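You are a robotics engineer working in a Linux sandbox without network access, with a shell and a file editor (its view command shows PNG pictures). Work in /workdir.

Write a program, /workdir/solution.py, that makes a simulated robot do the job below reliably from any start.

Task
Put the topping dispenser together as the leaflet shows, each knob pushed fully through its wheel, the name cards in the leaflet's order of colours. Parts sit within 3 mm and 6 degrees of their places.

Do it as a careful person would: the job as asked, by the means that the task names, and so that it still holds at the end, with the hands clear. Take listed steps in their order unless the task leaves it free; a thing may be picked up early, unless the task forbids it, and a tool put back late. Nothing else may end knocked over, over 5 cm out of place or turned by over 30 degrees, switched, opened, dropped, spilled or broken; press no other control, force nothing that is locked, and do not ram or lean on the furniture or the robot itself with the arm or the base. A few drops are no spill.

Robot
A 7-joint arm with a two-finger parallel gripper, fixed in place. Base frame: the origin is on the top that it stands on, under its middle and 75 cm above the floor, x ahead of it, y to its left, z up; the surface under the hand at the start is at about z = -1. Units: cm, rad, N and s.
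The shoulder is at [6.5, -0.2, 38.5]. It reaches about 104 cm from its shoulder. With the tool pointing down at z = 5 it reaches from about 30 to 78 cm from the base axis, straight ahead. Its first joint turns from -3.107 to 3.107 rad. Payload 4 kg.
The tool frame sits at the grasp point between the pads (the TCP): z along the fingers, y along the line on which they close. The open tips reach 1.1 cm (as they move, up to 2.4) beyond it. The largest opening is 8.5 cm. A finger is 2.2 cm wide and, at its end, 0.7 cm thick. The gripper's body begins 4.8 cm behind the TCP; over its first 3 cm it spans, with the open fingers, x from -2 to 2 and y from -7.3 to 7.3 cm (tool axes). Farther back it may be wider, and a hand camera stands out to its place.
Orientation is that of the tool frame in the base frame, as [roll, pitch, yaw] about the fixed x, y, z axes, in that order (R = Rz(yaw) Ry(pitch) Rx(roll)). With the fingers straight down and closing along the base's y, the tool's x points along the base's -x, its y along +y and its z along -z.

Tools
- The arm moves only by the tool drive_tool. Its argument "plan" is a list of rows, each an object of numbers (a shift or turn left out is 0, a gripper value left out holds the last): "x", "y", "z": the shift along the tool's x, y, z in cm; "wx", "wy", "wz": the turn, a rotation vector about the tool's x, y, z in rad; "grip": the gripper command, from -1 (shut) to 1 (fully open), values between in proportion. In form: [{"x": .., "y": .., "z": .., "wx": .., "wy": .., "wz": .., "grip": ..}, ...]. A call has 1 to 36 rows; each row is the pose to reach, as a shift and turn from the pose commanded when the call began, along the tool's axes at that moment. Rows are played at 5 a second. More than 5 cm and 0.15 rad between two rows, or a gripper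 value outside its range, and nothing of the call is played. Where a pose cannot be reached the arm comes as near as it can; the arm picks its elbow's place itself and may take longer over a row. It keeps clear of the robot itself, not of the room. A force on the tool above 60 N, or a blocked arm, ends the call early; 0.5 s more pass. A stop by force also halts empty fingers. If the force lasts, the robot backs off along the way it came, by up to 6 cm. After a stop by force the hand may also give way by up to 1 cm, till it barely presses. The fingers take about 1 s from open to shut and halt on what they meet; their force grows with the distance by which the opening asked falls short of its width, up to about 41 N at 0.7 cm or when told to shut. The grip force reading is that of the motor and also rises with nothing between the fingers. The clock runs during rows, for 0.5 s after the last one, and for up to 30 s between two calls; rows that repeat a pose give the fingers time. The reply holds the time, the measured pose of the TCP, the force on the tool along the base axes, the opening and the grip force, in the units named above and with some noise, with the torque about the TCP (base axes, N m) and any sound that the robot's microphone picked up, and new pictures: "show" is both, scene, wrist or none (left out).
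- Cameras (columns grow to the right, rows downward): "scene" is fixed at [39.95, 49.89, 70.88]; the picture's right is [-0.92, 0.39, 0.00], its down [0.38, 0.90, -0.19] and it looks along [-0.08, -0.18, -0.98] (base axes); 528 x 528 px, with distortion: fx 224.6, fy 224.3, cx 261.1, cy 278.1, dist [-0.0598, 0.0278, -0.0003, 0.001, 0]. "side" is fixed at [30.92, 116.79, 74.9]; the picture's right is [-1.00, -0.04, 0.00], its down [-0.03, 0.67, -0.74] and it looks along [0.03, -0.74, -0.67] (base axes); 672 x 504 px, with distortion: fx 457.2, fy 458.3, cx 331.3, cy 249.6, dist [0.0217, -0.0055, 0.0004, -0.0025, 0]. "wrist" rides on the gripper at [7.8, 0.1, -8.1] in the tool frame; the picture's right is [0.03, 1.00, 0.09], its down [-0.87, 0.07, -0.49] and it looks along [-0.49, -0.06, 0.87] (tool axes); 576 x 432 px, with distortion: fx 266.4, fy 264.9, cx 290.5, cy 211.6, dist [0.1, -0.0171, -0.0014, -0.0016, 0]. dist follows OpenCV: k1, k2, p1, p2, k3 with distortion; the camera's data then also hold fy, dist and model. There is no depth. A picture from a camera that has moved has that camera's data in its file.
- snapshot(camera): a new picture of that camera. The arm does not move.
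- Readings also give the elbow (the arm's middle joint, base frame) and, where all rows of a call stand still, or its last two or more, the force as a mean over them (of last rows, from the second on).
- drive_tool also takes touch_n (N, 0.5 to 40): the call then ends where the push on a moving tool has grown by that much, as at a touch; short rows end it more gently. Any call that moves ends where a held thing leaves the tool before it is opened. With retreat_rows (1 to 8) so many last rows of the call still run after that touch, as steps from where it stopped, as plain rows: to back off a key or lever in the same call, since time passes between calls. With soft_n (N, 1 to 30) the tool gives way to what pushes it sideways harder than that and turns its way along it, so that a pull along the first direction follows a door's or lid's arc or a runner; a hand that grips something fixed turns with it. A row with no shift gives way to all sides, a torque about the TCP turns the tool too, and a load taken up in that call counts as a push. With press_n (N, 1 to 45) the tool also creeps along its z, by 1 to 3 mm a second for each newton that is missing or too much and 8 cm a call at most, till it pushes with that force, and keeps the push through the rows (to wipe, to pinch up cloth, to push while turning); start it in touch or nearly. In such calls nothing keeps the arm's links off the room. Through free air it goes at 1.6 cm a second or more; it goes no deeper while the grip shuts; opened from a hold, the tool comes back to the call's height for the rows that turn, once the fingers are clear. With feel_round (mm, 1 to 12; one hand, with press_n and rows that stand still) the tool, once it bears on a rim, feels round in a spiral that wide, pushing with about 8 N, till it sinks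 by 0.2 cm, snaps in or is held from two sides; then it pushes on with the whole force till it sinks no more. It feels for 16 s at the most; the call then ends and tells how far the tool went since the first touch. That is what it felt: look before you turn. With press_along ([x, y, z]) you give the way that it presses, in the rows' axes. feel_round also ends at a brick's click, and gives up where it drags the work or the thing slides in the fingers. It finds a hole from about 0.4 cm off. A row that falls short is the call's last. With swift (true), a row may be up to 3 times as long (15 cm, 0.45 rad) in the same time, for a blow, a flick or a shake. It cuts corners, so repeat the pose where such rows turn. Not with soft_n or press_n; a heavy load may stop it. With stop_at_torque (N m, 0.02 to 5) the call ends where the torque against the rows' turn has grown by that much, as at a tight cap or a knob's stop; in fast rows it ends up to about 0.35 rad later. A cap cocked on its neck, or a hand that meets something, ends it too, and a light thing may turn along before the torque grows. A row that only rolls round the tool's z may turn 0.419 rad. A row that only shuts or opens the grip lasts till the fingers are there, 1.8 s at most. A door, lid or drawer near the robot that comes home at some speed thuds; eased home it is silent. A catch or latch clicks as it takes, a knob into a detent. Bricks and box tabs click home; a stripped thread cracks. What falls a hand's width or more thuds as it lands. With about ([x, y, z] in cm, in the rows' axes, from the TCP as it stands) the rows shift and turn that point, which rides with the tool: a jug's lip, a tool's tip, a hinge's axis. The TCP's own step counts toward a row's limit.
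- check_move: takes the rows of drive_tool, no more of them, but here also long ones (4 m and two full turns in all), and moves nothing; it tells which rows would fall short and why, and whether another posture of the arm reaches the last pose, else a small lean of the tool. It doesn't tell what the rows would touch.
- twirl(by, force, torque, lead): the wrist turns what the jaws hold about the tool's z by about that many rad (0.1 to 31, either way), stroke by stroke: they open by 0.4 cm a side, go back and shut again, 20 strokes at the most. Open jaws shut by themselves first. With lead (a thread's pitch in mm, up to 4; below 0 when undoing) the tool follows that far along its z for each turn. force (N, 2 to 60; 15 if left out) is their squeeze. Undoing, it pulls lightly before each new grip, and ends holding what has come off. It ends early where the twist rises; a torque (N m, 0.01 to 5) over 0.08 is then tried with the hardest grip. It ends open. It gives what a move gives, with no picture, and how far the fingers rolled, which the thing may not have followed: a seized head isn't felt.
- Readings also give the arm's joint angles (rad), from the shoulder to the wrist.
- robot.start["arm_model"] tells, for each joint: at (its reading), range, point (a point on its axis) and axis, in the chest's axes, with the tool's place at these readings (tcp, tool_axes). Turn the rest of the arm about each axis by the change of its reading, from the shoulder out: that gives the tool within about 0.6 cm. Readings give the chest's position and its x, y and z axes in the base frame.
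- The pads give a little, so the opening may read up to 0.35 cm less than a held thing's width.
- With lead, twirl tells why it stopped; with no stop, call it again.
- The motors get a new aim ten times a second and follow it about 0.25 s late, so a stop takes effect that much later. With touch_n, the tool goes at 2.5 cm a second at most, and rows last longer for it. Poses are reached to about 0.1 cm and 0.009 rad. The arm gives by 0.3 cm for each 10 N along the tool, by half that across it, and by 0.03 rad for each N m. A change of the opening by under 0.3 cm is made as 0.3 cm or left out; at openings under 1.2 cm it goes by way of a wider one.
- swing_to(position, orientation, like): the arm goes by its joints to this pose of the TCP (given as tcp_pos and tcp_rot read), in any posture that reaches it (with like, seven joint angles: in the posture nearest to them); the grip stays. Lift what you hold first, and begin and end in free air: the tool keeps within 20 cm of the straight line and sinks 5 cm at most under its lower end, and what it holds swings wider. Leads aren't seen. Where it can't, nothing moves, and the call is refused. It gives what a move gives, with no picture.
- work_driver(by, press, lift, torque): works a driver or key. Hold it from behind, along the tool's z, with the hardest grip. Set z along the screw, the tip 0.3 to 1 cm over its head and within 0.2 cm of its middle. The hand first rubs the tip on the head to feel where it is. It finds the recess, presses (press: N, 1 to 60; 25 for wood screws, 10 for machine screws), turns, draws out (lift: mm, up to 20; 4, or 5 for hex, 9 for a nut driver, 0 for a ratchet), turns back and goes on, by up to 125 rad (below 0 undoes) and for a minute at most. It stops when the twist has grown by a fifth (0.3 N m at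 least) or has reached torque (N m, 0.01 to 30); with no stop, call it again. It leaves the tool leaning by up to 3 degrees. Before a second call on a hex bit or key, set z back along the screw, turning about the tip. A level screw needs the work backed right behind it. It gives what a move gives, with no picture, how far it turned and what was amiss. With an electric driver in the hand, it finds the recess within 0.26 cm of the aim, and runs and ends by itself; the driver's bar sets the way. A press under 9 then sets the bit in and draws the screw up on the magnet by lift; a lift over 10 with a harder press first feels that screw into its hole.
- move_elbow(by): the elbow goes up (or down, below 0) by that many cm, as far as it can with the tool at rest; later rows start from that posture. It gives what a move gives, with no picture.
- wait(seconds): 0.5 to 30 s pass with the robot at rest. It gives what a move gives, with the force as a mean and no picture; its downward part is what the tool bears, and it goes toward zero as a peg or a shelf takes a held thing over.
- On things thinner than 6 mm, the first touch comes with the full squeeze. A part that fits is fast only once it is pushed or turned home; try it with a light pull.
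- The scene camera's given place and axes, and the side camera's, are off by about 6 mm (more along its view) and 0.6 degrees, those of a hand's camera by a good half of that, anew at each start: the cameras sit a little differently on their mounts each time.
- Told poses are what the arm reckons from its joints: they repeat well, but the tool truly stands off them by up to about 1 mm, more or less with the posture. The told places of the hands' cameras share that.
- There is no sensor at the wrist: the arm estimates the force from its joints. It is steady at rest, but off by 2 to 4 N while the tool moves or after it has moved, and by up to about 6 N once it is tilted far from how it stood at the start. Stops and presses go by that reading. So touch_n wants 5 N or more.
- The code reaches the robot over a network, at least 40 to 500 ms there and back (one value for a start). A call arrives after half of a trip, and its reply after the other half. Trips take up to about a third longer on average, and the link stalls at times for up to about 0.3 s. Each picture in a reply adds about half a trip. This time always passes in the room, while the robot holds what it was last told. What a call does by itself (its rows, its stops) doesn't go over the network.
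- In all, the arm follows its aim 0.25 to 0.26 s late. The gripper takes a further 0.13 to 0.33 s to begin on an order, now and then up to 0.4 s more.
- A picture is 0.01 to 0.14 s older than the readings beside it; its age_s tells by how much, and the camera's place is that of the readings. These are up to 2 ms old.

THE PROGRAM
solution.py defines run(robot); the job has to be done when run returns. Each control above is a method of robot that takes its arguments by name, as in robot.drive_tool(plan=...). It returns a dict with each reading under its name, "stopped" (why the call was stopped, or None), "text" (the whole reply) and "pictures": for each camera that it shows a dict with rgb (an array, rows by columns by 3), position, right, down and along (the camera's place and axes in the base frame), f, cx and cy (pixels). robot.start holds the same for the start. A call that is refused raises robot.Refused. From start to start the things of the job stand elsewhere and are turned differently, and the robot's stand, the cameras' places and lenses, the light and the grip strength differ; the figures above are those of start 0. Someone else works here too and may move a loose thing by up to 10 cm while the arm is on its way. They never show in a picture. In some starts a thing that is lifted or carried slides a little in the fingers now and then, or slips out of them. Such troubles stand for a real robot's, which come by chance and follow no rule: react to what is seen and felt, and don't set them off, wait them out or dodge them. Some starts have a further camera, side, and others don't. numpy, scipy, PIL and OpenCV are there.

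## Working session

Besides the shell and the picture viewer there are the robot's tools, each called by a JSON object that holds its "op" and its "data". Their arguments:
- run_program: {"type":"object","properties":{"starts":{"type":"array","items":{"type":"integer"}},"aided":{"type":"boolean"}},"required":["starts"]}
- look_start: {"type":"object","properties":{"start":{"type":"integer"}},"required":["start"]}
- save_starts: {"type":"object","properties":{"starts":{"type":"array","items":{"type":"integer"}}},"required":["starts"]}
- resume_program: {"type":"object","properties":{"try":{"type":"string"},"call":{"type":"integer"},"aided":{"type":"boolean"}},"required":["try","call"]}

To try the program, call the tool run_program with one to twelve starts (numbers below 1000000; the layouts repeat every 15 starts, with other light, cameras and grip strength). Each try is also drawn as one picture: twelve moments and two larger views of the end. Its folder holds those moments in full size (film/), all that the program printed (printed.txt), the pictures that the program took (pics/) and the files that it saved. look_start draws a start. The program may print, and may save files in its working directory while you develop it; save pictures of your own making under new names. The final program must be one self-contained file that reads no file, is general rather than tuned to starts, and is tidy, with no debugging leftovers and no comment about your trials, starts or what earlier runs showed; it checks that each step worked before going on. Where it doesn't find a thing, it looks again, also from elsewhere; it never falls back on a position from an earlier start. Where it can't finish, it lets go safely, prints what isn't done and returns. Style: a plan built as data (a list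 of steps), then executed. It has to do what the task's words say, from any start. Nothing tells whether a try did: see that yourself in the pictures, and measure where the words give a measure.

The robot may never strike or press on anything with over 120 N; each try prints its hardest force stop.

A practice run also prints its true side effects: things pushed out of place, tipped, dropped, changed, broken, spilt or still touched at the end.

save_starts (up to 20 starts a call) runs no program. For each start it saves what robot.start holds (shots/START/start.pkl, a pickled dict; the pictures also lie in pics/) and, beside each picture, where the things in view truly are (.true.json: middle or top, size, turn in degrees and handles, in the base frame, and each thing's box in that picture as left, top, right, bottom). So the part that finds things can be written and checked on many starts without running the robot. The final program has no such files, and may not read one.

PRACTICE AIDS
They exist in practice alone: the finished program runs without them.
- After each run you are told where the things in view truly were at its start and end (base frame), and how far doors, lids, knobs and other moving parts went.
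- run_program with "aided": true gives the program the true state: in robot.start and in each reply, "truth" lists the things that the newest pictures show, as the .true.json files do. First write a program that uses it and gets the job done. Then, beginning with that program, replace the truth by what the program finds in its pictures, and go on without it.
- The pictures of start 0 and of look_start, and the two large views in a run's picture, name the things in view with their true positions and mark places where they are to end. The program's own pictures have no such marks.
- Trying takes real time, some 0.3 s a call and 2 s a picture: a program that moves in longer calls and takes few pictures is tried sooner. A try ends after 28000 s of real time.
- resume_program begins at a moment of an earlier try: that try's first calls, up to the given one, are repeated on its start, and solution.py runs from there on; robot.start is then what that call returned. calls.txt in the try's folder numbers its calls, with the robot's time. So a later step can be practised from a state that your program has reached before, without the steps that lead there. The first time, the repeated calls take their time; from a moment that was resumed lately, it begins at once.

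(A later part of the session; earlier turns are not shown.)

View /workdir/v/a.png

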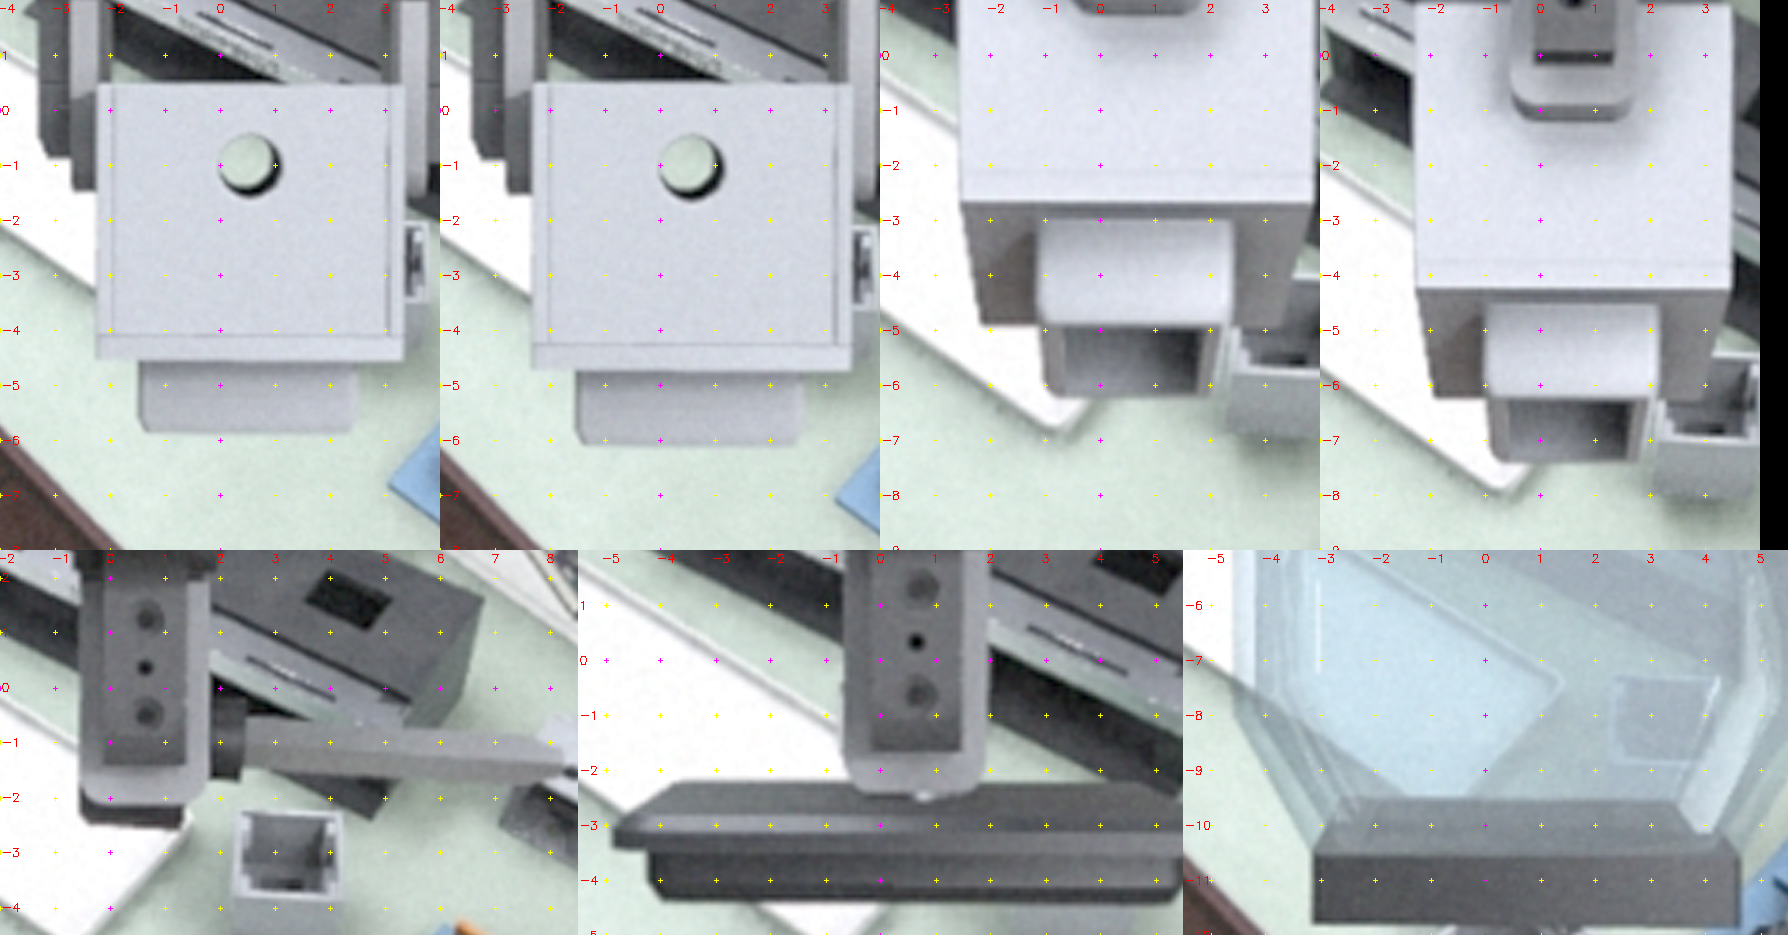

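View /workdir/v/b.png

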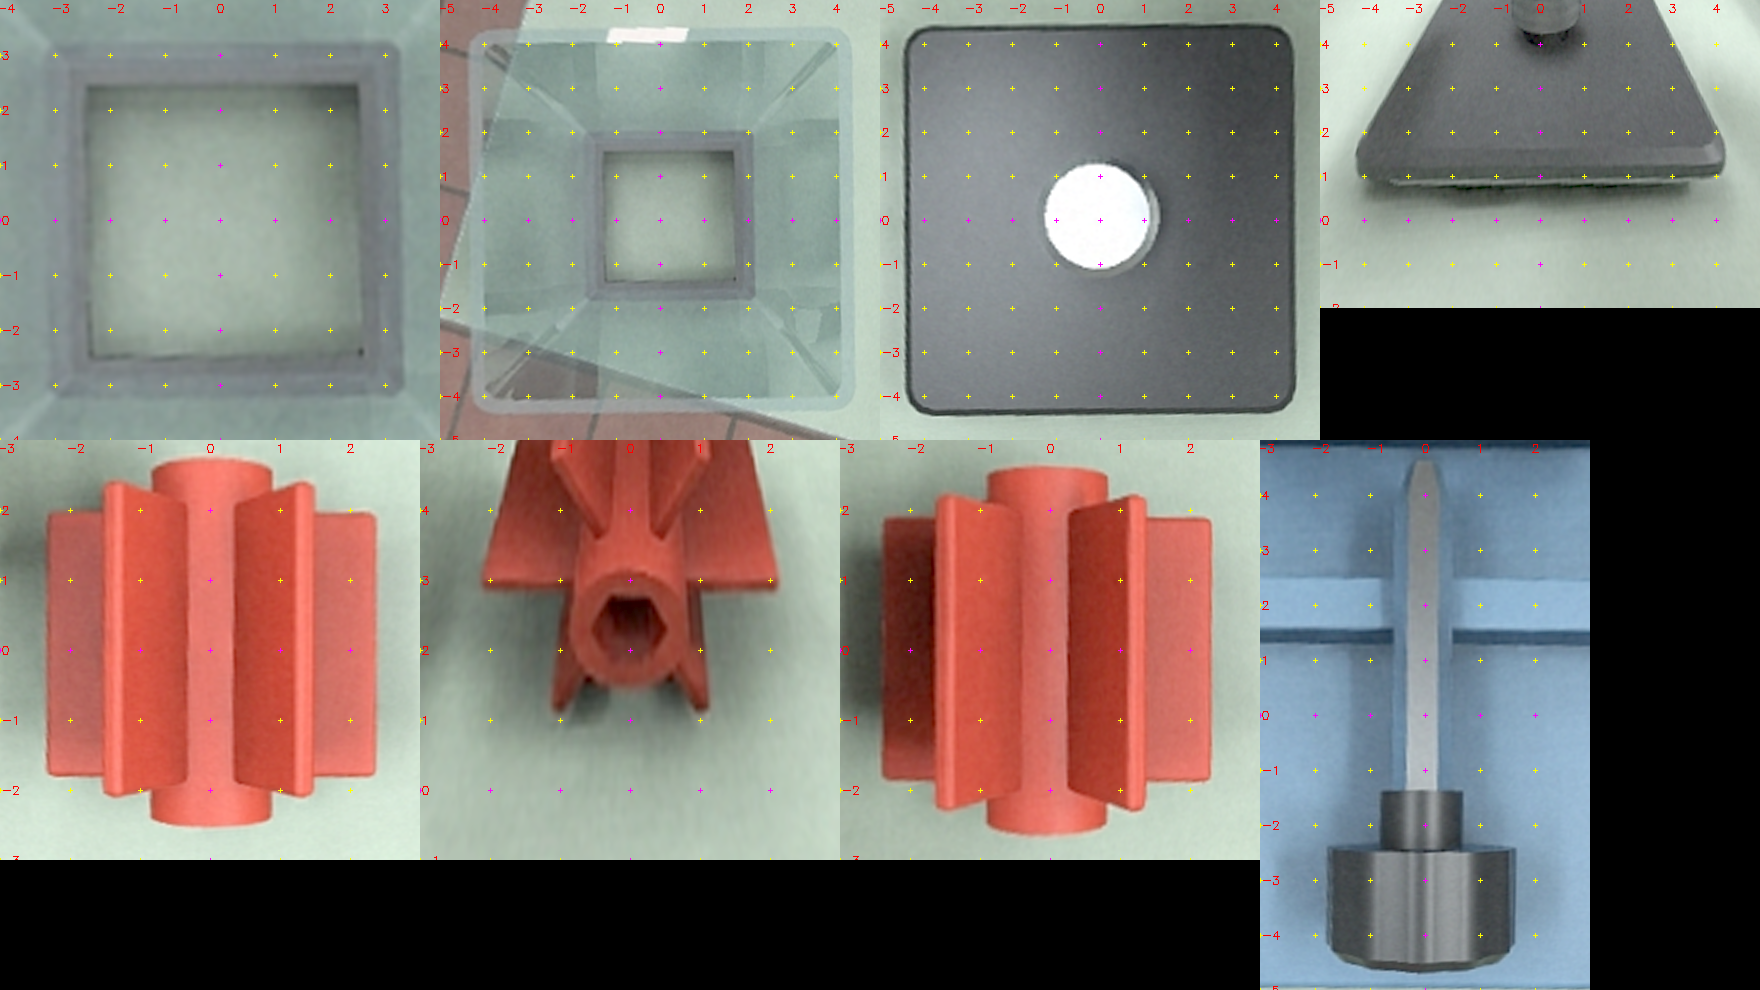

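```bash
cd /workdir; ls; ls runs dev src; wc -l src/*.py dev/*.py; cat src/a_base.py src/b_shape.py
```

```text
dev
pics
runs
shots
solution.py
src
start0
v
dev:
__pycache__
ba.py
geo.py
kin.py
lib.py
m1.py
m2.py
mont.py
mv.py
x007.npy

runs:
002_start2
003_start0
004_start7
006_start14
007_start14
008_start14

src:
a_base.py
b_shape.py
c_parts.py
d_view.py
   85 src/a_base.py
   99 src/b_shape.py
   28 src/c_parts.py
  189 src/d_view.py
   36 dev/ba.py
   56 dev/geo.py
   33 dev/kin.py
   67 dev/lib.py
   14 dev/m1.py
   14 dev/m2.py
    9 dev/mont.py
   45 dev/mv.py
  675 total
import itertools
import math
from dataclasses import dataclass, field

import cv2
import numpy as np
from scipy.spatial import ConvexHull
from scipy.spatial.transform import Rotation

# ----------------------------------------------------------------------------------------------
# Rigid transforms (4 x 4, cm)
# ----------------------------------------------------------------------------------------------

X, Y, Z = np.eye(3)
DEG = math.pi / 180


def rotation(vector):
    return cv2.Rodrigues(np.array(vector, float))[0]


def rotation_vector(matrix):
    return Rotation.from_matrix(matrix).as_rotvec()


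def frame(position=(0, 0, 0), axes=None):
    pose = np.eye(4)
    pose[:3, 3] = position
    if axes is not None:
        pose[:3, :3] = axes
    return pose


def shift(x=0.0, y=0.0, z=0.0):
    return frame((x, y, z))


def turn(axis, angle):
    return frame(axes=rotation(np.asarray(axis) * angle))


def inverse(pose):
    return frame(-pose[:3, :3].T @ pose[:3, 3], pose[:3, :3].T)


def apply(pose, points):
    return np.asarray(points, float) @ pose[:3, :3].T + pose[:3, 3]


def nudged(pose, step):
    """The pose after a small shift and turn along its own axes."""
    return pose @ frame(step[:3], rotation(step[3:]))


def difference(pose, other):
    """The shift and turn, along the axes of pose, that lead to other."""
    between = inverse(pose) @ other
    return np.r_[between[:3, 3], rotation_vector(between[:3, :3])]


def apart(pose, other):
    step = difference(pose, other)
    return np.linalg.norm(step[:3]), np.linalg.norm(step[3:])


def moved(pose, offset):
    return frame(pose[:3, 3] + offset, pose[:3, :3])


def heading(pose):
    return math.atan2(pose[1, 0], pose[0, 0])


def wrapped(angle, period=2 * math.pi):
    return (angle + period / 2) % period - period / 2


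def unit(vector):
    return vector / np.maximum(np.linalg.norm(vector, axis=-1, keepdims=True), 1e-12)


def orthonormal(axes):
    left, _, right = np.linalg.svd(axes)
    return left @ right


# ----------------------------------------------------------------------------------------------
# Shapes: unions of convex pieces, each with its rough colour
# ----------------------------------------------------------------------------------------------

class Piece:
    """The convex hull of some corners. Its edges are looked for in pictures unless it is vague."""

    def __init__(self, corners, colour, vague=False, clear=False):
        self.corners = np.array(corners, float)
        self.colour, self.vague, self.clear = np.array(colour, float), vague, clear
        planes = ConvexHull(self.corners).equations
        self.planes = planes[np.unique(planes.round(4) + 0.0, axis=0, return_index=True)[1]]

    def edges(self):
        on_face = np.abs(self.corners @ self.planes[:, :3].T + self.planes[:, 3]) < 1e-4
        shared = on_face.astype(int) @ on_face.T
        return [(self.corners[i], self.corners[j]) for i, j in zip(*np.nonzero(np.triu(shared, 1) >= 2))]

    def placed(self, pose):
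        return Piece(apply(pose, self.corners), self.colour, self.vague, self.clear)


def span(extent):
    return (-extent, extent) if np.isscalar(extent) else extent


def box(x, y, z, colour, **kind):
    return Piece(list(itertools.product(span(x), span(y), span(z))), colour, **kind)


def prism(outline, axis, extent, colour, **kind):
    """A polygon drawn out along the axis with that index."""
    return Piece([np.insert(np.array(point, float), axis, end) for point in outline for end in span(extent)],
                 colour, **kind)


def polygon(radius, sides, phase=0.0):
    angles = phase + np.arange(sides) * 2 * math.pi / sides
    return radius * np.c_[np.cos(angles), np.sin(angles)]


def rounded(half_x, half_y, radius):
    arcs = [np.array([math.cos(a), math.sin(a)]) * radius for a in np.arange(3) * math.pi / 4]
    return [(arc + (half_x - radius, half_y - radius)) * signs
            for signs in itertools.product((1, -1), (1, -1)) for arc in arcs]


def turned(pieces, axis, count):
    return [piece.placed(turn(axis, 2 * math.pi * k / count)) for k in range(count) for piece in pieces]


def mirrored(pieces, axis):
    flip = np.eye(4)
    flip[axis, axis] = -1
    return pieces + [piece.placed(flip) for piece in pieces]


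class Shape:
    def __init__(self, pieces, spacing=0.4):
        self.pieces = pieces
        self.corners = np.vstack([piece.corners for piece in pieces])
        self.low, self.high = self.corners.min(0), self.corners.max(0)
        self.middle, self.radius = (self.low + self.high) / 2, np.linalg.norm(self.high - self.low) / 2
        self.planes = np.vstack([piece.planes for piece in pieces]).astype(np.float32)
        self.first = np.cumsum([0] + [len(piece.planes) for piece in pieces[:-1]])
        self.colours = np.array([piece.colour for piece in pieces])
        self.vague = np.array([piece.vague for piece in pieces])
        self.clear = np.array([piece.clear for piece in pieces])
        points, tangents, lengths = [np.zeros((0, 3))], [np.zeros((0, 3))], [np.zeros(0)]
        for piece in pieces:
            for a, b in [] if piece.vague or piece.clear else piece.edges():
                length = np.linalg.norm(b - a)
                count = int(length / spacing + 0.75)
                points.append(a + np.outer((np.arange(count) + 0.5) / max(count, 1), b - a))
                tangents.append(np.tile((b - a) / length, (count, 1)))
                lengths.append(np.full(count, length))
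        points = np.vstack(points)
        keep = self.distance(points) > -0.02
        self.points, self.tangents = points[keep], np.vstack(tangents)[keep]

    def distance(self, points):
        """A lower bound of each point's distance from the shape, below 0 inside it."""
        heights = points.astype(np.float32) @ self.planes[:, :3].T + self.planes[:, 3]
        return np.maximum.reduceat(heights, self.first, axis=1).min(1) if len(points) else np.zeros(0)

    def cast(self, origin, rays):
        """For each ray the range of its first hit (inf for none), the piece and the normal there."""
        rate = rays.astype(np.float32) @ self.planes[:, :3].T
        rate[np.abs(rate) < 1e-7] = 1e-7
        reach = -(self.planes[:, :3] @ origin + self.planes[:, 3]).astype(np.float32) / rate
        entries = np.where(rate < 0, reach, -np.inf)
        enter = np.maximum.reduceat(entries, self.first, axis=1)
        leave = np.minimum.reduceat(np.where(rate > 0, reach, np.inf), self.first, axis=1)
        ranges = np.where((enter < leave) & (enter > 0) & ~self.clear, enter, np.inf)
        piece = ranges.argmin(1)
        nearest = ranges[np.arange(len(rays)), piece]
        return nearest, piece, self.planes[(entries == nearest[:, None]).argmax(1), :3]
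```

```bash
cd /workdir; cat src/c_parts.py src/d_view.py
```

```text
TABLE = np.array([0.66, 0.78, 0.68])
BLACK, DARK, GREY = (0.05, 0.05, 0.05), (0.3, 0.3, 0.32), (0.72, 0.73, 0.76)
STEEL, WHITE, RED, BLUE = (0.85, 0.85, 0.88), (0.97, 0.97, 0.95), (0.8, 0.15, 0.12), (0.38, 0.58, 0.78)
PITCH=10.5
def stand_shape():
    top=(7.9,8.6); hx,hy=2.2,1.7
    pieces=[box(17,(-7.2,4.6),(0,0.3),DARK),box(15,(-4.6,4.2),(0.3,0.31),BLACK,),box(15,(4.2,4.6),(0.3,7.9),BLACK)]
    pieces+=mirrored([box((15,17),(-5.6,4.6),(0.3,7.9),DARK),box((PITCH+hx,17),hy,top,DARK),box((hx,PITCH-hx),hy,top,DARK)],0)
    pieces+=mirrored([box(17,(hy,4.6),top,DARK)],1)
    s0,s1,sx=-6.72,-6.18,2.95
    pieces+=[box(17,(-7.2,s0),(6.5,8.0),STEEL),box(17,(s1,-4.6),(6.5,8.0),STEEL),box(17,(s0,s1),(6.5,6.8),BLACK)]
    pieces+=mirrored([box((PITCH+sx,17),(s0,s1),(6.5,8.0),STEEL),box((sx,PITCH-sx),(s0,s1),(6.5,8.0),STEEL)],0)
    return Shape(pieces,0.5)
def chute_shape():
    w=2.5; zb=0.8
    pieces=mirrored([box((w,2.8),2.8,(zb,6.6),GREY)],0)+mirrored([box(w,(w,2.8),(zb,6.6),GREY)],1)
    pieces+=[box(w,w,(zb,1.1),DARK),box(2.1,1.6,(0,zb),GREY)]
    pieces+=mirrored(mirrored([prism([(w,3),(w,6),(1.6,6),(0.85,5.1),(0.85,3)],1,(2.0,w),GREY)],0)+[box(0.85,(2.0,w),(3,3.9),GREY)],1)
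    return Shape(pieces,0.3)
def finger_shapes(opening):
    reach=tip_reach(opening); h=opening/2
    pieces=[box(1.1,(h,h+0.65),(reach-3.75,reach),(0.2,0.2,0.2)),
            box(1.1,(h+0.65,h+1.35),(reach-4,reach-0.5),BLACK,vague=True),
            Piece([(x,y,z) for x in (-2,2) for y,z in ((h-0.1,reach-3.8),(h+3.2,reach-4.4),(7.3,-9),(0.3,-8))],BLACK,vague=True)]
    return Shape(mirrored(pieces,1)+[box(2,4,(-11,-4.8),BLACK,vague=True)],0.25)
def tip_reach(opening):
    return 1.1+math.sqrt(5.715**2-(opening/2-0.62)**2)-math.sqrt(5.715**2-(4.25-0.62)**2)

# ----------------------------------------------------------------------------------------------
# Pictures, and fitting shapes to their edges
# ----------------------------------------------------------------------------------------------

class Camera:
    """A camera's error of mounting: its true pose is its told pose times pose."""

    def __init__(self):
        self.pose = np.eye(4)


class Body:
    """A shape at a pose, in the base frame or, if it rides with the hand, in the tool frame."""

    def __init__(self, shape, pose, in_hand=False):
        self.shape, self.pose, self.in_hand = shape, pose, in_hand


class View:
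    def __init__(self, picture, camera, tool=None, riders=()):
        axes = orthonormal(np.array([picture["right"], picture["down"], picture["along"]], float).T)
        self.told, self.camera, self.tool, self.riders = frame(picture["position"], axes), camera, tool, list(riders)
        self.focal = np.array([picture["f"], picture.get("fy", picture["f"])])
        self.centre = np.array([picture["cx"], picture["cy"]])
        self.dist = np.array(picture.get("dist", np.zeros(5)), float)
        self.rgb = np.ascontiguousarray(picture["rgb"], np.uint8)
        self.size = np.array(self.rgb.shape[1::-1])

    @property
    def pose(self):
        return self.told @ self.camera.pose

    def pose_of(self, body):
        return self.tool @ body.pose if body.in_hand else body.pose

    def pixels(self, local):
        """Where points given in the camera's frame show; far outside if they don't."""
        depth = np.maximum(local[..., 2], 1e-3)
        x, y = local[..., 0] / depth, local[..., 1] / depth
        r2 = x * x + y * y
        k1, k2, p1, p2, k3 = self.dist
        gain = 1 + r2 * (k1 + r2 * (k2 + r2 * k3))
        bent = np.stack([x * gain + 2 * p1 * x * y + p2 * (r2 + 2 * x * x),
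                         y * gain + p1 * (r2 + 2 * y * y) + 2 * p2 * x * y], -1)
        return np.where((r2 < 2.6)[..., None], bent * self.focal + self.centre, -1000.0)

    def project(self, points):
        return self.pixels(apply(inverse(self.pose), points))

    def shows(self, pixels, margin=3):
        return ((pixels >= margin) & (pixels < self.size - 1 - margin)).all(-1)

    def sample(self, pixels, image=None):
        pixels = pixels.astype(np.float32)
        return cv2.remap(self.rgb if image is None else image, pixels[..., 0], pixels[..., 1],
                         cv2.INTER_LINEAR, borderMode=cv2.BORDER_REPLICATE)

    def trace(self, rays, bodies):
        """The range, expected colour and vagueness of what lies along rays (base frame)."""
        eye = self.pose[:3, 3]
        ranges, colours = np.full(len(rays), 1e3), np.tile(TABLE, (len(rays), 1))
        vague = np.zeros(len(rays), bool)
        for body in bodies:
            pose, shape = self.pose_of(body), body.shape
            towards = apply(pose, shape.middle) - eye
            near = np.flatnonzero(towards @ towards - np.maximum(rays @ towards, 0) ** 2 < shape.radius ** 2)
            if len(near):
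                reach, piece, normal = shape.cast(apply(inverse(pose), eye), rays[near] @ pose[:3, :3])
                first = reach < ranges[near]
                light = 0.55 + 0.45 * np.clip(normal[first] @ pose[2, :3], 0, 1)
                hit, piece = near[first], piece[first]
                ranges[hit], vague[hit] = reach[first], shape.vague[piece]
                colours[hit] = shape.colours[piece] * light[:, None]
        return ranges, colours, vague


class Outline:
    """The edge points of a body that a view should show, with the colour step expected at each."""

    REACH = 0.6

    def __init__(self, view, body, others, most=400):
        self.view, self.body = view, body
        self.points, self.tangents = body.shape.points, body.shape.tangents
        local, pixels, normals = self.locate()
        keep = view.shows(pixels)
        local, self.points, self.tangents = local[keep], self.points[keep], self.tangents[keep]
        across = np.c_[normals[keep], np.zeros(len(local))] * local[:, 2:] * self.REACH / view.focal[0]
        rays = unit(np.vstack([local + across, local - across])) @ view.pose[:3, :3].T
        scene = [body] + [other for other in others if other is not body] + \
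                [rider for rider in view.riders if rider is not body]
        ranges, colours, vague = (part.reshape(2, len(local), *part.shape[1:]) for part in view.trace(rays, scene))
        gap = ranges - np.linalg.norm(local, axis=1)
        slack = 0.012 * local[:, 2] + 0.05
        self.step = colours[0] - colours[1]
        keep = (gap.min(0) > -slack) & (gap.min(0) < 3 * slack) & ~vague.any(0) & \
               (np.linalg.norm(self.step, axis=1) > 0.17)
        keep = np.flatnonzero(keep)
        if len(keep) > most:
            keep = keep[np.linspace(0, len(keep) - 1, most).astype(int)]
        self.points, self.tangents, self.step = self.points[keep], self.tangents[keep], unit(self.step[keep])

    def locate(self):
        to_camera = inverse(self.view.pose) @ self.view.pose_of(self.body)
        local = apply(to_camera, self.points)
        pixels = self.view.pixels(local)
        along = unit(self.view.pixels(local + 0.01 * self.tangents @ to_camera[:3, :3].T) - pixels)
        return local, pixels, along[:, ::-1] * (1, -1)

    def search(self, reach):
        """Finds for each point the likeliest step within reach (pixels); sets found and strength."""
        _, pixels, normals = self.locate()
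        offsets = np.arange(-reach - 2, reach + 2.01, 0.5)
        profile = 0
        for slide in (-1, 0, 1):
            spots = pixels[:, None] + offsets[:, None] * normals[:, None] + slide * normals[:, None, ::-1] * (1, -1)
            profile = profile + np.einsum("nkc,nc->nk", self.view.sample(spots).astype(np.float32), self.step) / 3
        slope = cv2.filter2D(profile, -1, np.array([[-1, -3, -3, 0, 3, 3, 1]]) / 12.0)[:, 3:-3]
        offsets = offsets[4:-4]
        before, here, after = slope[:, :-2], slope[:, 1:-1], slope[:, 2:]
        merit = np.where((here > before) & (here >= after) & (here > 3), np.sqrt(np.abs(here)), 0)
        best = (merit * np.exp(-0.5 * (offsets / (0.7 * reach)) ** 2)).argmax(1)
        rows = np.arange(len(pixels))
        before, here, after = before[rows, best], here[rows, best], after[rows, best]
        offset = offsets[best] + 0.25 * (before - after) / np.minimum(before - 2 * here + after, -1e-6)
        self.strength = np.where(merit[rows, best] > 0, np.minimum(here / 12, 1), 0)
        self.found = pixels + np.where(self.strength > 0, offset, 0)[:, None] * normals

    def residuals(self):
        """Misses in pixels, and their derivatives by the body's pose and by the camera's."""
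        local, pixels, normals = self.locate()
        flat = local[:, :2] / local[:, 2:]
        gain = self.view.focal[0] / local[:, 2:] * (1 + 2 * self.view.dist[0] * (flat ** 2).sum(1, keepdims=True))
        by_local = gain * np.c_[normals, -(normals * flat).sum(1)]
        by_point = by_local @ (inverse(self.view.pose) @ self.view.pose_of(self.body))[:3, :3]
        return (((self.found - pixels) * normals).sum(1), np.c_[by_point, np.cross(self.points, by_point)],
                -np.c_[by_local, np.cross(local, by_local)])

    def agreement(self):
        """How many points lie on an edge of the picture."""
        self.search(2)
        return float((np.minimum(2 * self.strength, 1) * (np.abs(self.residuals()[0]) < 1.2)).sum())


class Belief:
    """Where a body or camera is thought to be, with the spread of that along the given axes."""

    def __init__(self, thing, cm, degrees, axes=None):
        self.thing, self.pose = thing, thing.pose
        spread = np.r_[np.broadcast_to(cm, 3), np.broadcast_to(degrees, 3) * DEG]
        to_axes = np.eye(3) if axes is None else axes.T @ thing.pose[:3, :3]
        self.root = np.kron(np.eye(2), to_axes) / spread[:, None]


def fit(sightings, beliefs, others=(), reaches=(8, 4, 2.5, 2)):
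    """Moves the things of the beliefs till the bodies' edges meet those in the views.

    sightings: pairs of a view and a body. Returns the share of edge points that agree, and their number.
    """
    slots = {id(belief.thing): slice(6 * k, 6 * k + 6) for k, belief in enumerate(beliefs)}
    outlines = []
    for stage, reach in enumerate(reaches):
        if stage in (0, len(reaches) - 2):
            outlines = [Outline(view, body, others) for view, body in sightings]
            outlines = [outline for outline in outlines if len(outline.points)]
        for outline in outlines:
            outline.search(reach)
        for _ in range(3):
            normal, pull = np.zeros((6 * len(beliefs),) * 2), np.zeros(6 * len(beliefs))
            for belief in beliefs:
                slot, information = slots[id(belief.thing)], belief.root.T @ belief.root
                normal[slot, slot] += information
                pull[slot] += information @ difference(belief.thing.pose, belief.pose)
            for outline in outlines:
                miss, by_body, by_camera = outline.residuals()
                jacobian = np.zeros((len(miss), len(pull)))
                for thing, part in ((outline.body, by_body), (outline.view.camera, by_camera)):
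                    if id(thing) in slots:
                        jacobian[:, slots[id(thing)]] = part
                weight = outline.strength / (1 + (miss / (0.3 * reach)) ** 2)
                normal += jacobian.T @ (jacobian * weight[:, None])
                pull += jacobian.T @ (miss * weight)
            step = np.linalg.solve(normal, pull)
            for belief in beliefs:
                belief.thing.pose = nudged(belief.thing.pose, step[slots[id(belief.thing)]])
    count = sum(len(outline.points) for outline in outlines)
    return sum(outline.agreement() for outline in outlines) / max(count, 1), count
```

```bash
cd /workdir; cat dev/lib.py dev/kin.py dev/mv.py; cat solution.py
```

```text
import glob,pickle,json,sys,os
from PIL import Image
_src=''.join(open(f).read() for f in sorted(glob.glob('/workdir/src/*.py')))
open('/tmp/all_src.py','w').write(_src)
exec(compile(_src,'/tmp/all_src.py','exec'))
np.set_printoptions(precision=3,suppress=True,linewidth=170)
def tool_of(o): return frame(o['tcp_pos'],Rotation.from_euler('xyz',o['tcp_rot']).as_matrix())
def pkv(run,n,cam):
    f=glob.glob(f'/workdir/runs/{run}*/m_{n:02d}_*.pkl')[0]
    o=pickle.load(open(f,'rb'))
    v=View(list(o['pictures'].values())[0],cam,tool_of(o),[Body(finger_shapes(o['gripper_width']),np.eye(4),True)]); v.o=o; v.name=f.split('/')[-1]
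    return v
def overlay(view,bodies,others=(),sc=2,crop=True,gamma=0.8):
    im=cv2.resize(view.rgb,None,fx=sc,fy=sc,interpolation=cv2.INTER_CUBIC); im=(255*(im/255.)**gamma).astype(np.uint8)
    allp=[]
    for b in bodies:
        o=Outline(view,b,others,most=2000)
        if not len(o.points): continue
        o.search(2.5); r=o.residuals()[0]; px=o.locate()[1]; allp.append(px)
        for p,s,m in zip(px,o.strength,r):
            col=(255,0,0) if s==0 else (0,255,0) if abs(m)<0.7 else (255,255,0)
            q=(p+0.5)*sc-0.5
            cv2.circle(im,(int(round(q[0])),int(round(q[1]))),1,col,-1)
    if crop and allp:
        a=np.vstack(allp); lo=np.maximum(a.min(0)-25,0)*sc; hi=(a.max(0)+25)*sc
        im=im[int(lo[1]):int(hi[1]),int(lo[0]):int(hi[0])]
    return np.ascontiguousarray(im)
def mont(ims,cols,sc,out):
    ims=[cv2.resize(i,None,fx=sc,fy=sc,interpolation=cv2.INTER_CUBIC if sc>1 else cv2.INTER_AREA) if sc!=1 else i for i in ims]
    rows=[ims[i:i+cols] for i in range(0,len(ims),cols)]
    W=np.zeros((sum(max(i.shape[0] for i in r) for r in rows),max(sum(i.shape[1] for i in r) for r in rows),3),np.uint8); y=0
    for r in rows:
        x=0
        for i in r: W[y:y+i.shape[0],x:x+i.shape[1]]=i; x+=i.shape[1]
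        y+=max(i.shape[0] for i in r)
    Image.fromarray(W).save('/workdir/v/'+out)
def plane(v,pose,ax,at,ur,vr,s=40,grid=1.0,gamma=0.7):
    """view rectified on the plane axis ax = at of pose; first other axis to the right, second upward"""
    a=np.arange(ur[0],ur[1],1/s);b=np.arange(vr[1],vr[0],-1/s)
    A,B=np.meshgrid(a,b); P=np.insert(np.stack([A,B],-1),ax,at,axis=-1)
    uv=v.project(apply(pose,P)).astype(np.float32)
    im=cv2.remap(v.rgb,uv[...,0],uv[...,1],cv2.INTER_CUBIC); im=(255*(im/255.)**gamma).astype(np.uint8)
    xs=np.arange(np.ceil(ur[0]/grid)*grid,ur[1],grid); ys=np.arange(np.ceil(vr[0]/grid)*grid,vr[1],grid)
    for x in xs:
        for y in ys:
            cv2.drawMarker(im,(int(round((x-ur[0])*s)),int(round((vr[1]-y)*s))),(255,0,255) if abs(x)<1e-6 or abs(y)<1e-6 else (255,255,0),cv2.MARKER_CROSS,5,1)
        cv2.putText(im,f'{x:g}',(int((x-ur[0])*s)-4,12),0,0.4,(255,0,0),1)
    for y in ys: cv2.putText(im,f'{y:g}',(1,int((vr[1]-y)*s)+4),0,0.4,(255,0,0),1)
    return im
def edge_report(sight,others=(),reach=4,minn=6):
    """per straight edge: the 2-dof offset that the views ask for"""
    G={}
    for v,b in sight:
        o=Outline(v,b,others,most=5000)
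        if not len(o.points): continue
        o.search(reach); r,J,_=o.residuals()
        for p,t,s,m,j in zip(o.points,o.tangents,o.strength,r,J):
            if s<0.3: continue
            t=t*np.sign(t[np.abs(t).argmax()]); base=p-t*(p@t)
            G.setdefault((tuple(t.round(2)+0.),tuple(base.round(2)+0.)),[]).append((m,*j[:3]))
    for k,L in sorted(G.items()):
        if len(L)<minn: continue
        L=np.array(L); w=np.ones(len(L))
        for _ in range(6):
            N=L[:,1:].T@(L[:,1:]*w[:,None])+np.eye(3)*4; d=np.linalg.solve(N,L[:,1:].T@(L[:,0]*w)); w=1/(1+((L[:,0]-L[:,1:]@d)/0.5)**2)
        print(np.array(k[0]),np.array(k[1]),'n',len(L),'->',(np.array(k[1])+d).round(2),'sd',np.sqrt(np.diag(np.linalg.inv(N))).round(2))
def rest(x,y,z,yaw): return shift(x,y,z)@turn(Z,yaw*DEG)
import numpy as np
from scipy.spatial.transform import Rotation as Rot
def rv(w): return Rot.from_rotvec(w).as_matrix()
class Kin:
    def __init__(s,start):
        m=start['arm_model']; C=np.array(start['chest axes']).T; c=np.array(start['chest position'])
        s.q0=np.array(m['at']); s.lim=np.array(m['range'])
        s.pt=np.array(m['point'])@C.T+c; s.ax=np.array(m['axis'])@C.T; s.ax/=np.linalg.norm(s.ax,axis=1,keepdims=True)
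        s.tcp=C@np.array(m['tcp'])+c; s.R=C@np.array(m['tool_axes']).T
    def fk(s,q):
        R=np.eye(3);t=np.zeros(3);P=[];A=[]
        for i in range(7):
            P.append(R@s.pt[i]+t);A.append(R@s.ax[i])
            Ri=rv(s.ax[i]*(q[i]-s.q0[i])); t=t+R@(s.pt[i]-Ri@s.pt[i]); R=R@Ri
        return R@s.tcp+t,R@s.R,np.array(P),np.array(A)
    def ik(s,p,R,q=None,m=0.05):
        best=None
        b=np.arctan2(p[1]-R[1,2]*31,p[0]-R[0,2]*31-6)
        for q7 in ([0,-2,2] if q is None else [None]):
            x=np.array([b,0.6,0,1.5,0,1.0,q7]) if q is None else np.array(q,float)
            for it in range(80):
                t,T,P,A=s.fk(x)
                e=np.r_[p-t,30*Rot.from_matrix(R@T.T).as_rotvec()]
                J=np.r_[np.cross(A,t-P).T,30*A.T]
                J=np.r_[J,[[0,0,5.,0,0,0,0]]]; e2=np.r_[e,-5*x[2]]
                d=np.linalg.solve(J.T@J+0.5*np.eye(7),J.T@e2); d*=min(1,0.4/np.abs(d).max())
                x=x+d; x[6]=(x[6]+np.pi)%(2*np.pi)-np.pi
                x=np.clip(x,s.lim[:,0]+m,s.lim[:,1]-m)
                if np.abs(d).max()<1e-4: break
            err=np.linalg.norm(e)
            if best is None or err<best[0]: best=(err,x)
            if err<0.05: break
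        return best[1],best[0]
import numpy as np, pickle
from scipy.spatial.transform import Rotation as Rot, Slerp
def Rm(rpy): return Rot.from_euler('xyz',rpy).as_matrix()
def down(yaw, lean=0.0):
    # tool x points to heading yaw
    return Rot.from_euler('z',yaw).as_matrix()@Rot.from_euler('y',lean).as_matrix()@np.diag([1.,-1,-1])
class Arm:
    def __init__(s,robot):
        s.r=robot; s.upd(robot.start); s.grip=1.0
        c=robot.start['pictures'].get('wrist')
        if c is not None:
            s.cp=(np.array(c['position'])-s.p)@s.R
            s.cR=s.R.T@np.array([c['right'],c['down'],c['along']]).T
        s.log=[]
    def upd(s,o):
        s.o=o; s.p=np.array(o['tcp_pos']); s.R=Rm(o['tcp_rot']); s.q=np.array(o['joint angles']); return o
    def rows(s,way,step=4.5,turn=0.14):
        rows=[]; p,R=s.p,s.R
        for (p2,R2) in way:
            p2=np.array(p2,float); R2=R if R2 is None else R2
            w=Rot.from_matrix(R.T@R2).as_rotvec()
            n=max(1,int(np.ceil(max(np.linalg.norm(p2-p)/step,np.linalg.norm(w)/turn))))
            for i in range(1,n+1):
                rows.append((p+(p2-p)*i/n,R@Rot.from_rotvec(w*i/n).as_matrix()))
            p,R=p2,R2
        return rows
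    def go(s,way,grip=None,show='none',hold=0,step=4.5,**kw):
        rows=s.rows(way,step); rows+= [rows[-1]]*hold
        if grip is not None: s.grip=grip
        while rows:
            part,rows=rows[:36],rows[36:]
            plan=[]
            for p,R in part:
                d=s.R.T@(p-s.p); w=Rot.from_matrix(s.R.T@R).as_rotvec()
                plan.append(dict(x=d[0],y=d[1],z=d[2],wx=w[0],wy=w[1],wz=w[2],grip=s.grip))
            plan=[{k:float(v) for k,v in r.items()} for r in plan]
            o=s.upd(s.r.drive_tool(plan=plan,show=show if not rows else 'none',**kw))
            if o['stopped']: print('STOP',o['stopped']); break
        return o
    def campose(s,eye,at,up=(0,0,1)):
        eye=np.array(eye,float); z=np.array(at,float)-eye; z/=np.linalg.norm(z)
        x=np.cross(z,up); x/=np.linalg.norm(x); y=np.cross(z,x)
        R=np.array([x,y,z]).T@s.cR.T
        u,_,vt=np.linalg.svd(R); R=u@vt
        return eye-R@s.cp,R
import sys,os,time
sys.path.insert(0,'/workdir/dev')
from mv import *
from kin import Kin
def run(robot):
    a=Arm(robot); k=Kin(robot.start)
    T=-0.3; rad=np.radians
    def swing(p,R):
        p=np.array(p,float)
        q,e=k.ik(p,R)
        if e>0.1: print('unreachable',p,e); return False
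        t=a.o['time']; w=time.time()
        try: o=a.upd(robot.swing_to(position=[float(x) for x in p],orientation=[float(x) for x in Rot.from_matrix(R).as_euler('xyz')],like=[float(x) for x in q]))
        except robot.Refused as x: print('refused',x); return False
        print('swing',round(o['time']-t,1),round(time.time()-w,1),np.round(q,2),np.round(a.q-q,2),np.round(a.p-p,2),o['stopped']); return True
    n=[0]
    def snap(name,cam):
        o=dict(a.o); o['pictures']=robot.snapshot(camera=cam)['pictures']; n[0]+=1
        pickle.dump(o,open(f'm_{n[0]:02d}_{name}.pkl','wb'))
    def via(p,R,hz=17):
        if a.p[2]<hz: a.go([([a.p[0],a.p[1],hz],None)])
        ok=swing([p[0],p[1],max(hz+3,p[2])],R)
        if ok and p[2]<hz+3: a.go([(p,R)],hold=2)
        return ok
    def shot(name,cam,head,lean):
        R=down(rad(head),rad(lean)); p=np.array(cam,float)-R@a.cp
        if k.ik(p,R)[1]>0.1: print('skip',name); return
        if via(p,R): snap(name,'wrist')
    S=robot.start['pictures']['side']; sp=np.array(S['position']); sr,sd,sa=[np.array(S[x]) for x in('right','down','along')]
    def side(name,dist,off,spins,tilt=0):
        for sp_ in spins:
            R=np.array([sr,np.cross(sd,sr),sd]).T; u,_,vt=np.linalg.svd(R); R=Rot.from_rotvec(sr*rad(tilt)).as_matrix()@u@vt@Rot.from_euler('z',rad(sp_)).as_matrix()
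            if swing(sp+sa*dist+R[:,2]*off,R): snap(f'{name}{sp_}','side')
    def grip(g):
        a.go([(a.p,None)],grip=g,hold=4); print('grip',g,a.o['gripper_width'],a.o['grip_force'])

    def pick(name,p,head,g,shows,lean=0):
        R=down(rad(head),rad(lean))
        a.go([(a.p+[0,0,max(0,18-a.p[2])],None)]); grip(g)
        via(p,R); grip(-1); a.go([(a.p+[0,0,12],None)],hold=2); snap(name+'_held','wrist'); print(a.o['text'])
        for d,off,sp_,t in shows: side(name,d,off,sp_,t)
        via(np.array(p)+[0,0,0.1],R); grip(g); a.go([(a.p+[0,0,12],None)])
    a.go([(a.p+[15,0,5],None)],grip=1)
    shot('wheel',[14.1,54.2,13],7,-3)
    shot('wheel',[24,55.4,11.5],7,15)
    shot('wheel',[14.1,54.2,13],97,-3)
    h=np.array([np.cos(rad(8)),np.sin(rad(8))])
    shot('knob',[34,58.6,14],8,-5)
    shot('knob',[25,57.5,14],188,0)
    pick('knob',[*(np.array([32.7,58.6])+3.3*h),T+3.2],188,0.2,[(33,0,[0,90,45],0)])
    pick('chute',[46.3,44.1,T+6.6],1,0.9,[(33,0,[45,90],0),(36,-2,[0],-25)])
    shot('tray',[39.7,18.6,27],10,-5)
    shot('tray',[38,30,13],10,0)
    shot('tray',[36,36,12],100,10)
    h=np.array([np.cos(rad(19)),np.sin(rad(19))])
    shot('hopper',[48.6,-19.6,26],19,-5)
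    shot('hopper',[48.6,-19.6,26],109,-5)
    shot('hopper',[44.5,-8,20],109,0)
    shot('lid',[46.5,-4.9,16],16,-5)
    shot('lid',[58,-1.6,9],16,25)
    pick('hopper',[*(np.array([48.6,-19.6])-4.2*h),T+11],109,-0.4,[(35,-5,[0,90],0),(38,-5,[0],-25)])
    pick('lid',[46.5,-4.9,T+4.0],16,0.1,[(33,0,[0],0),(36,-2,[0],-30)])
```

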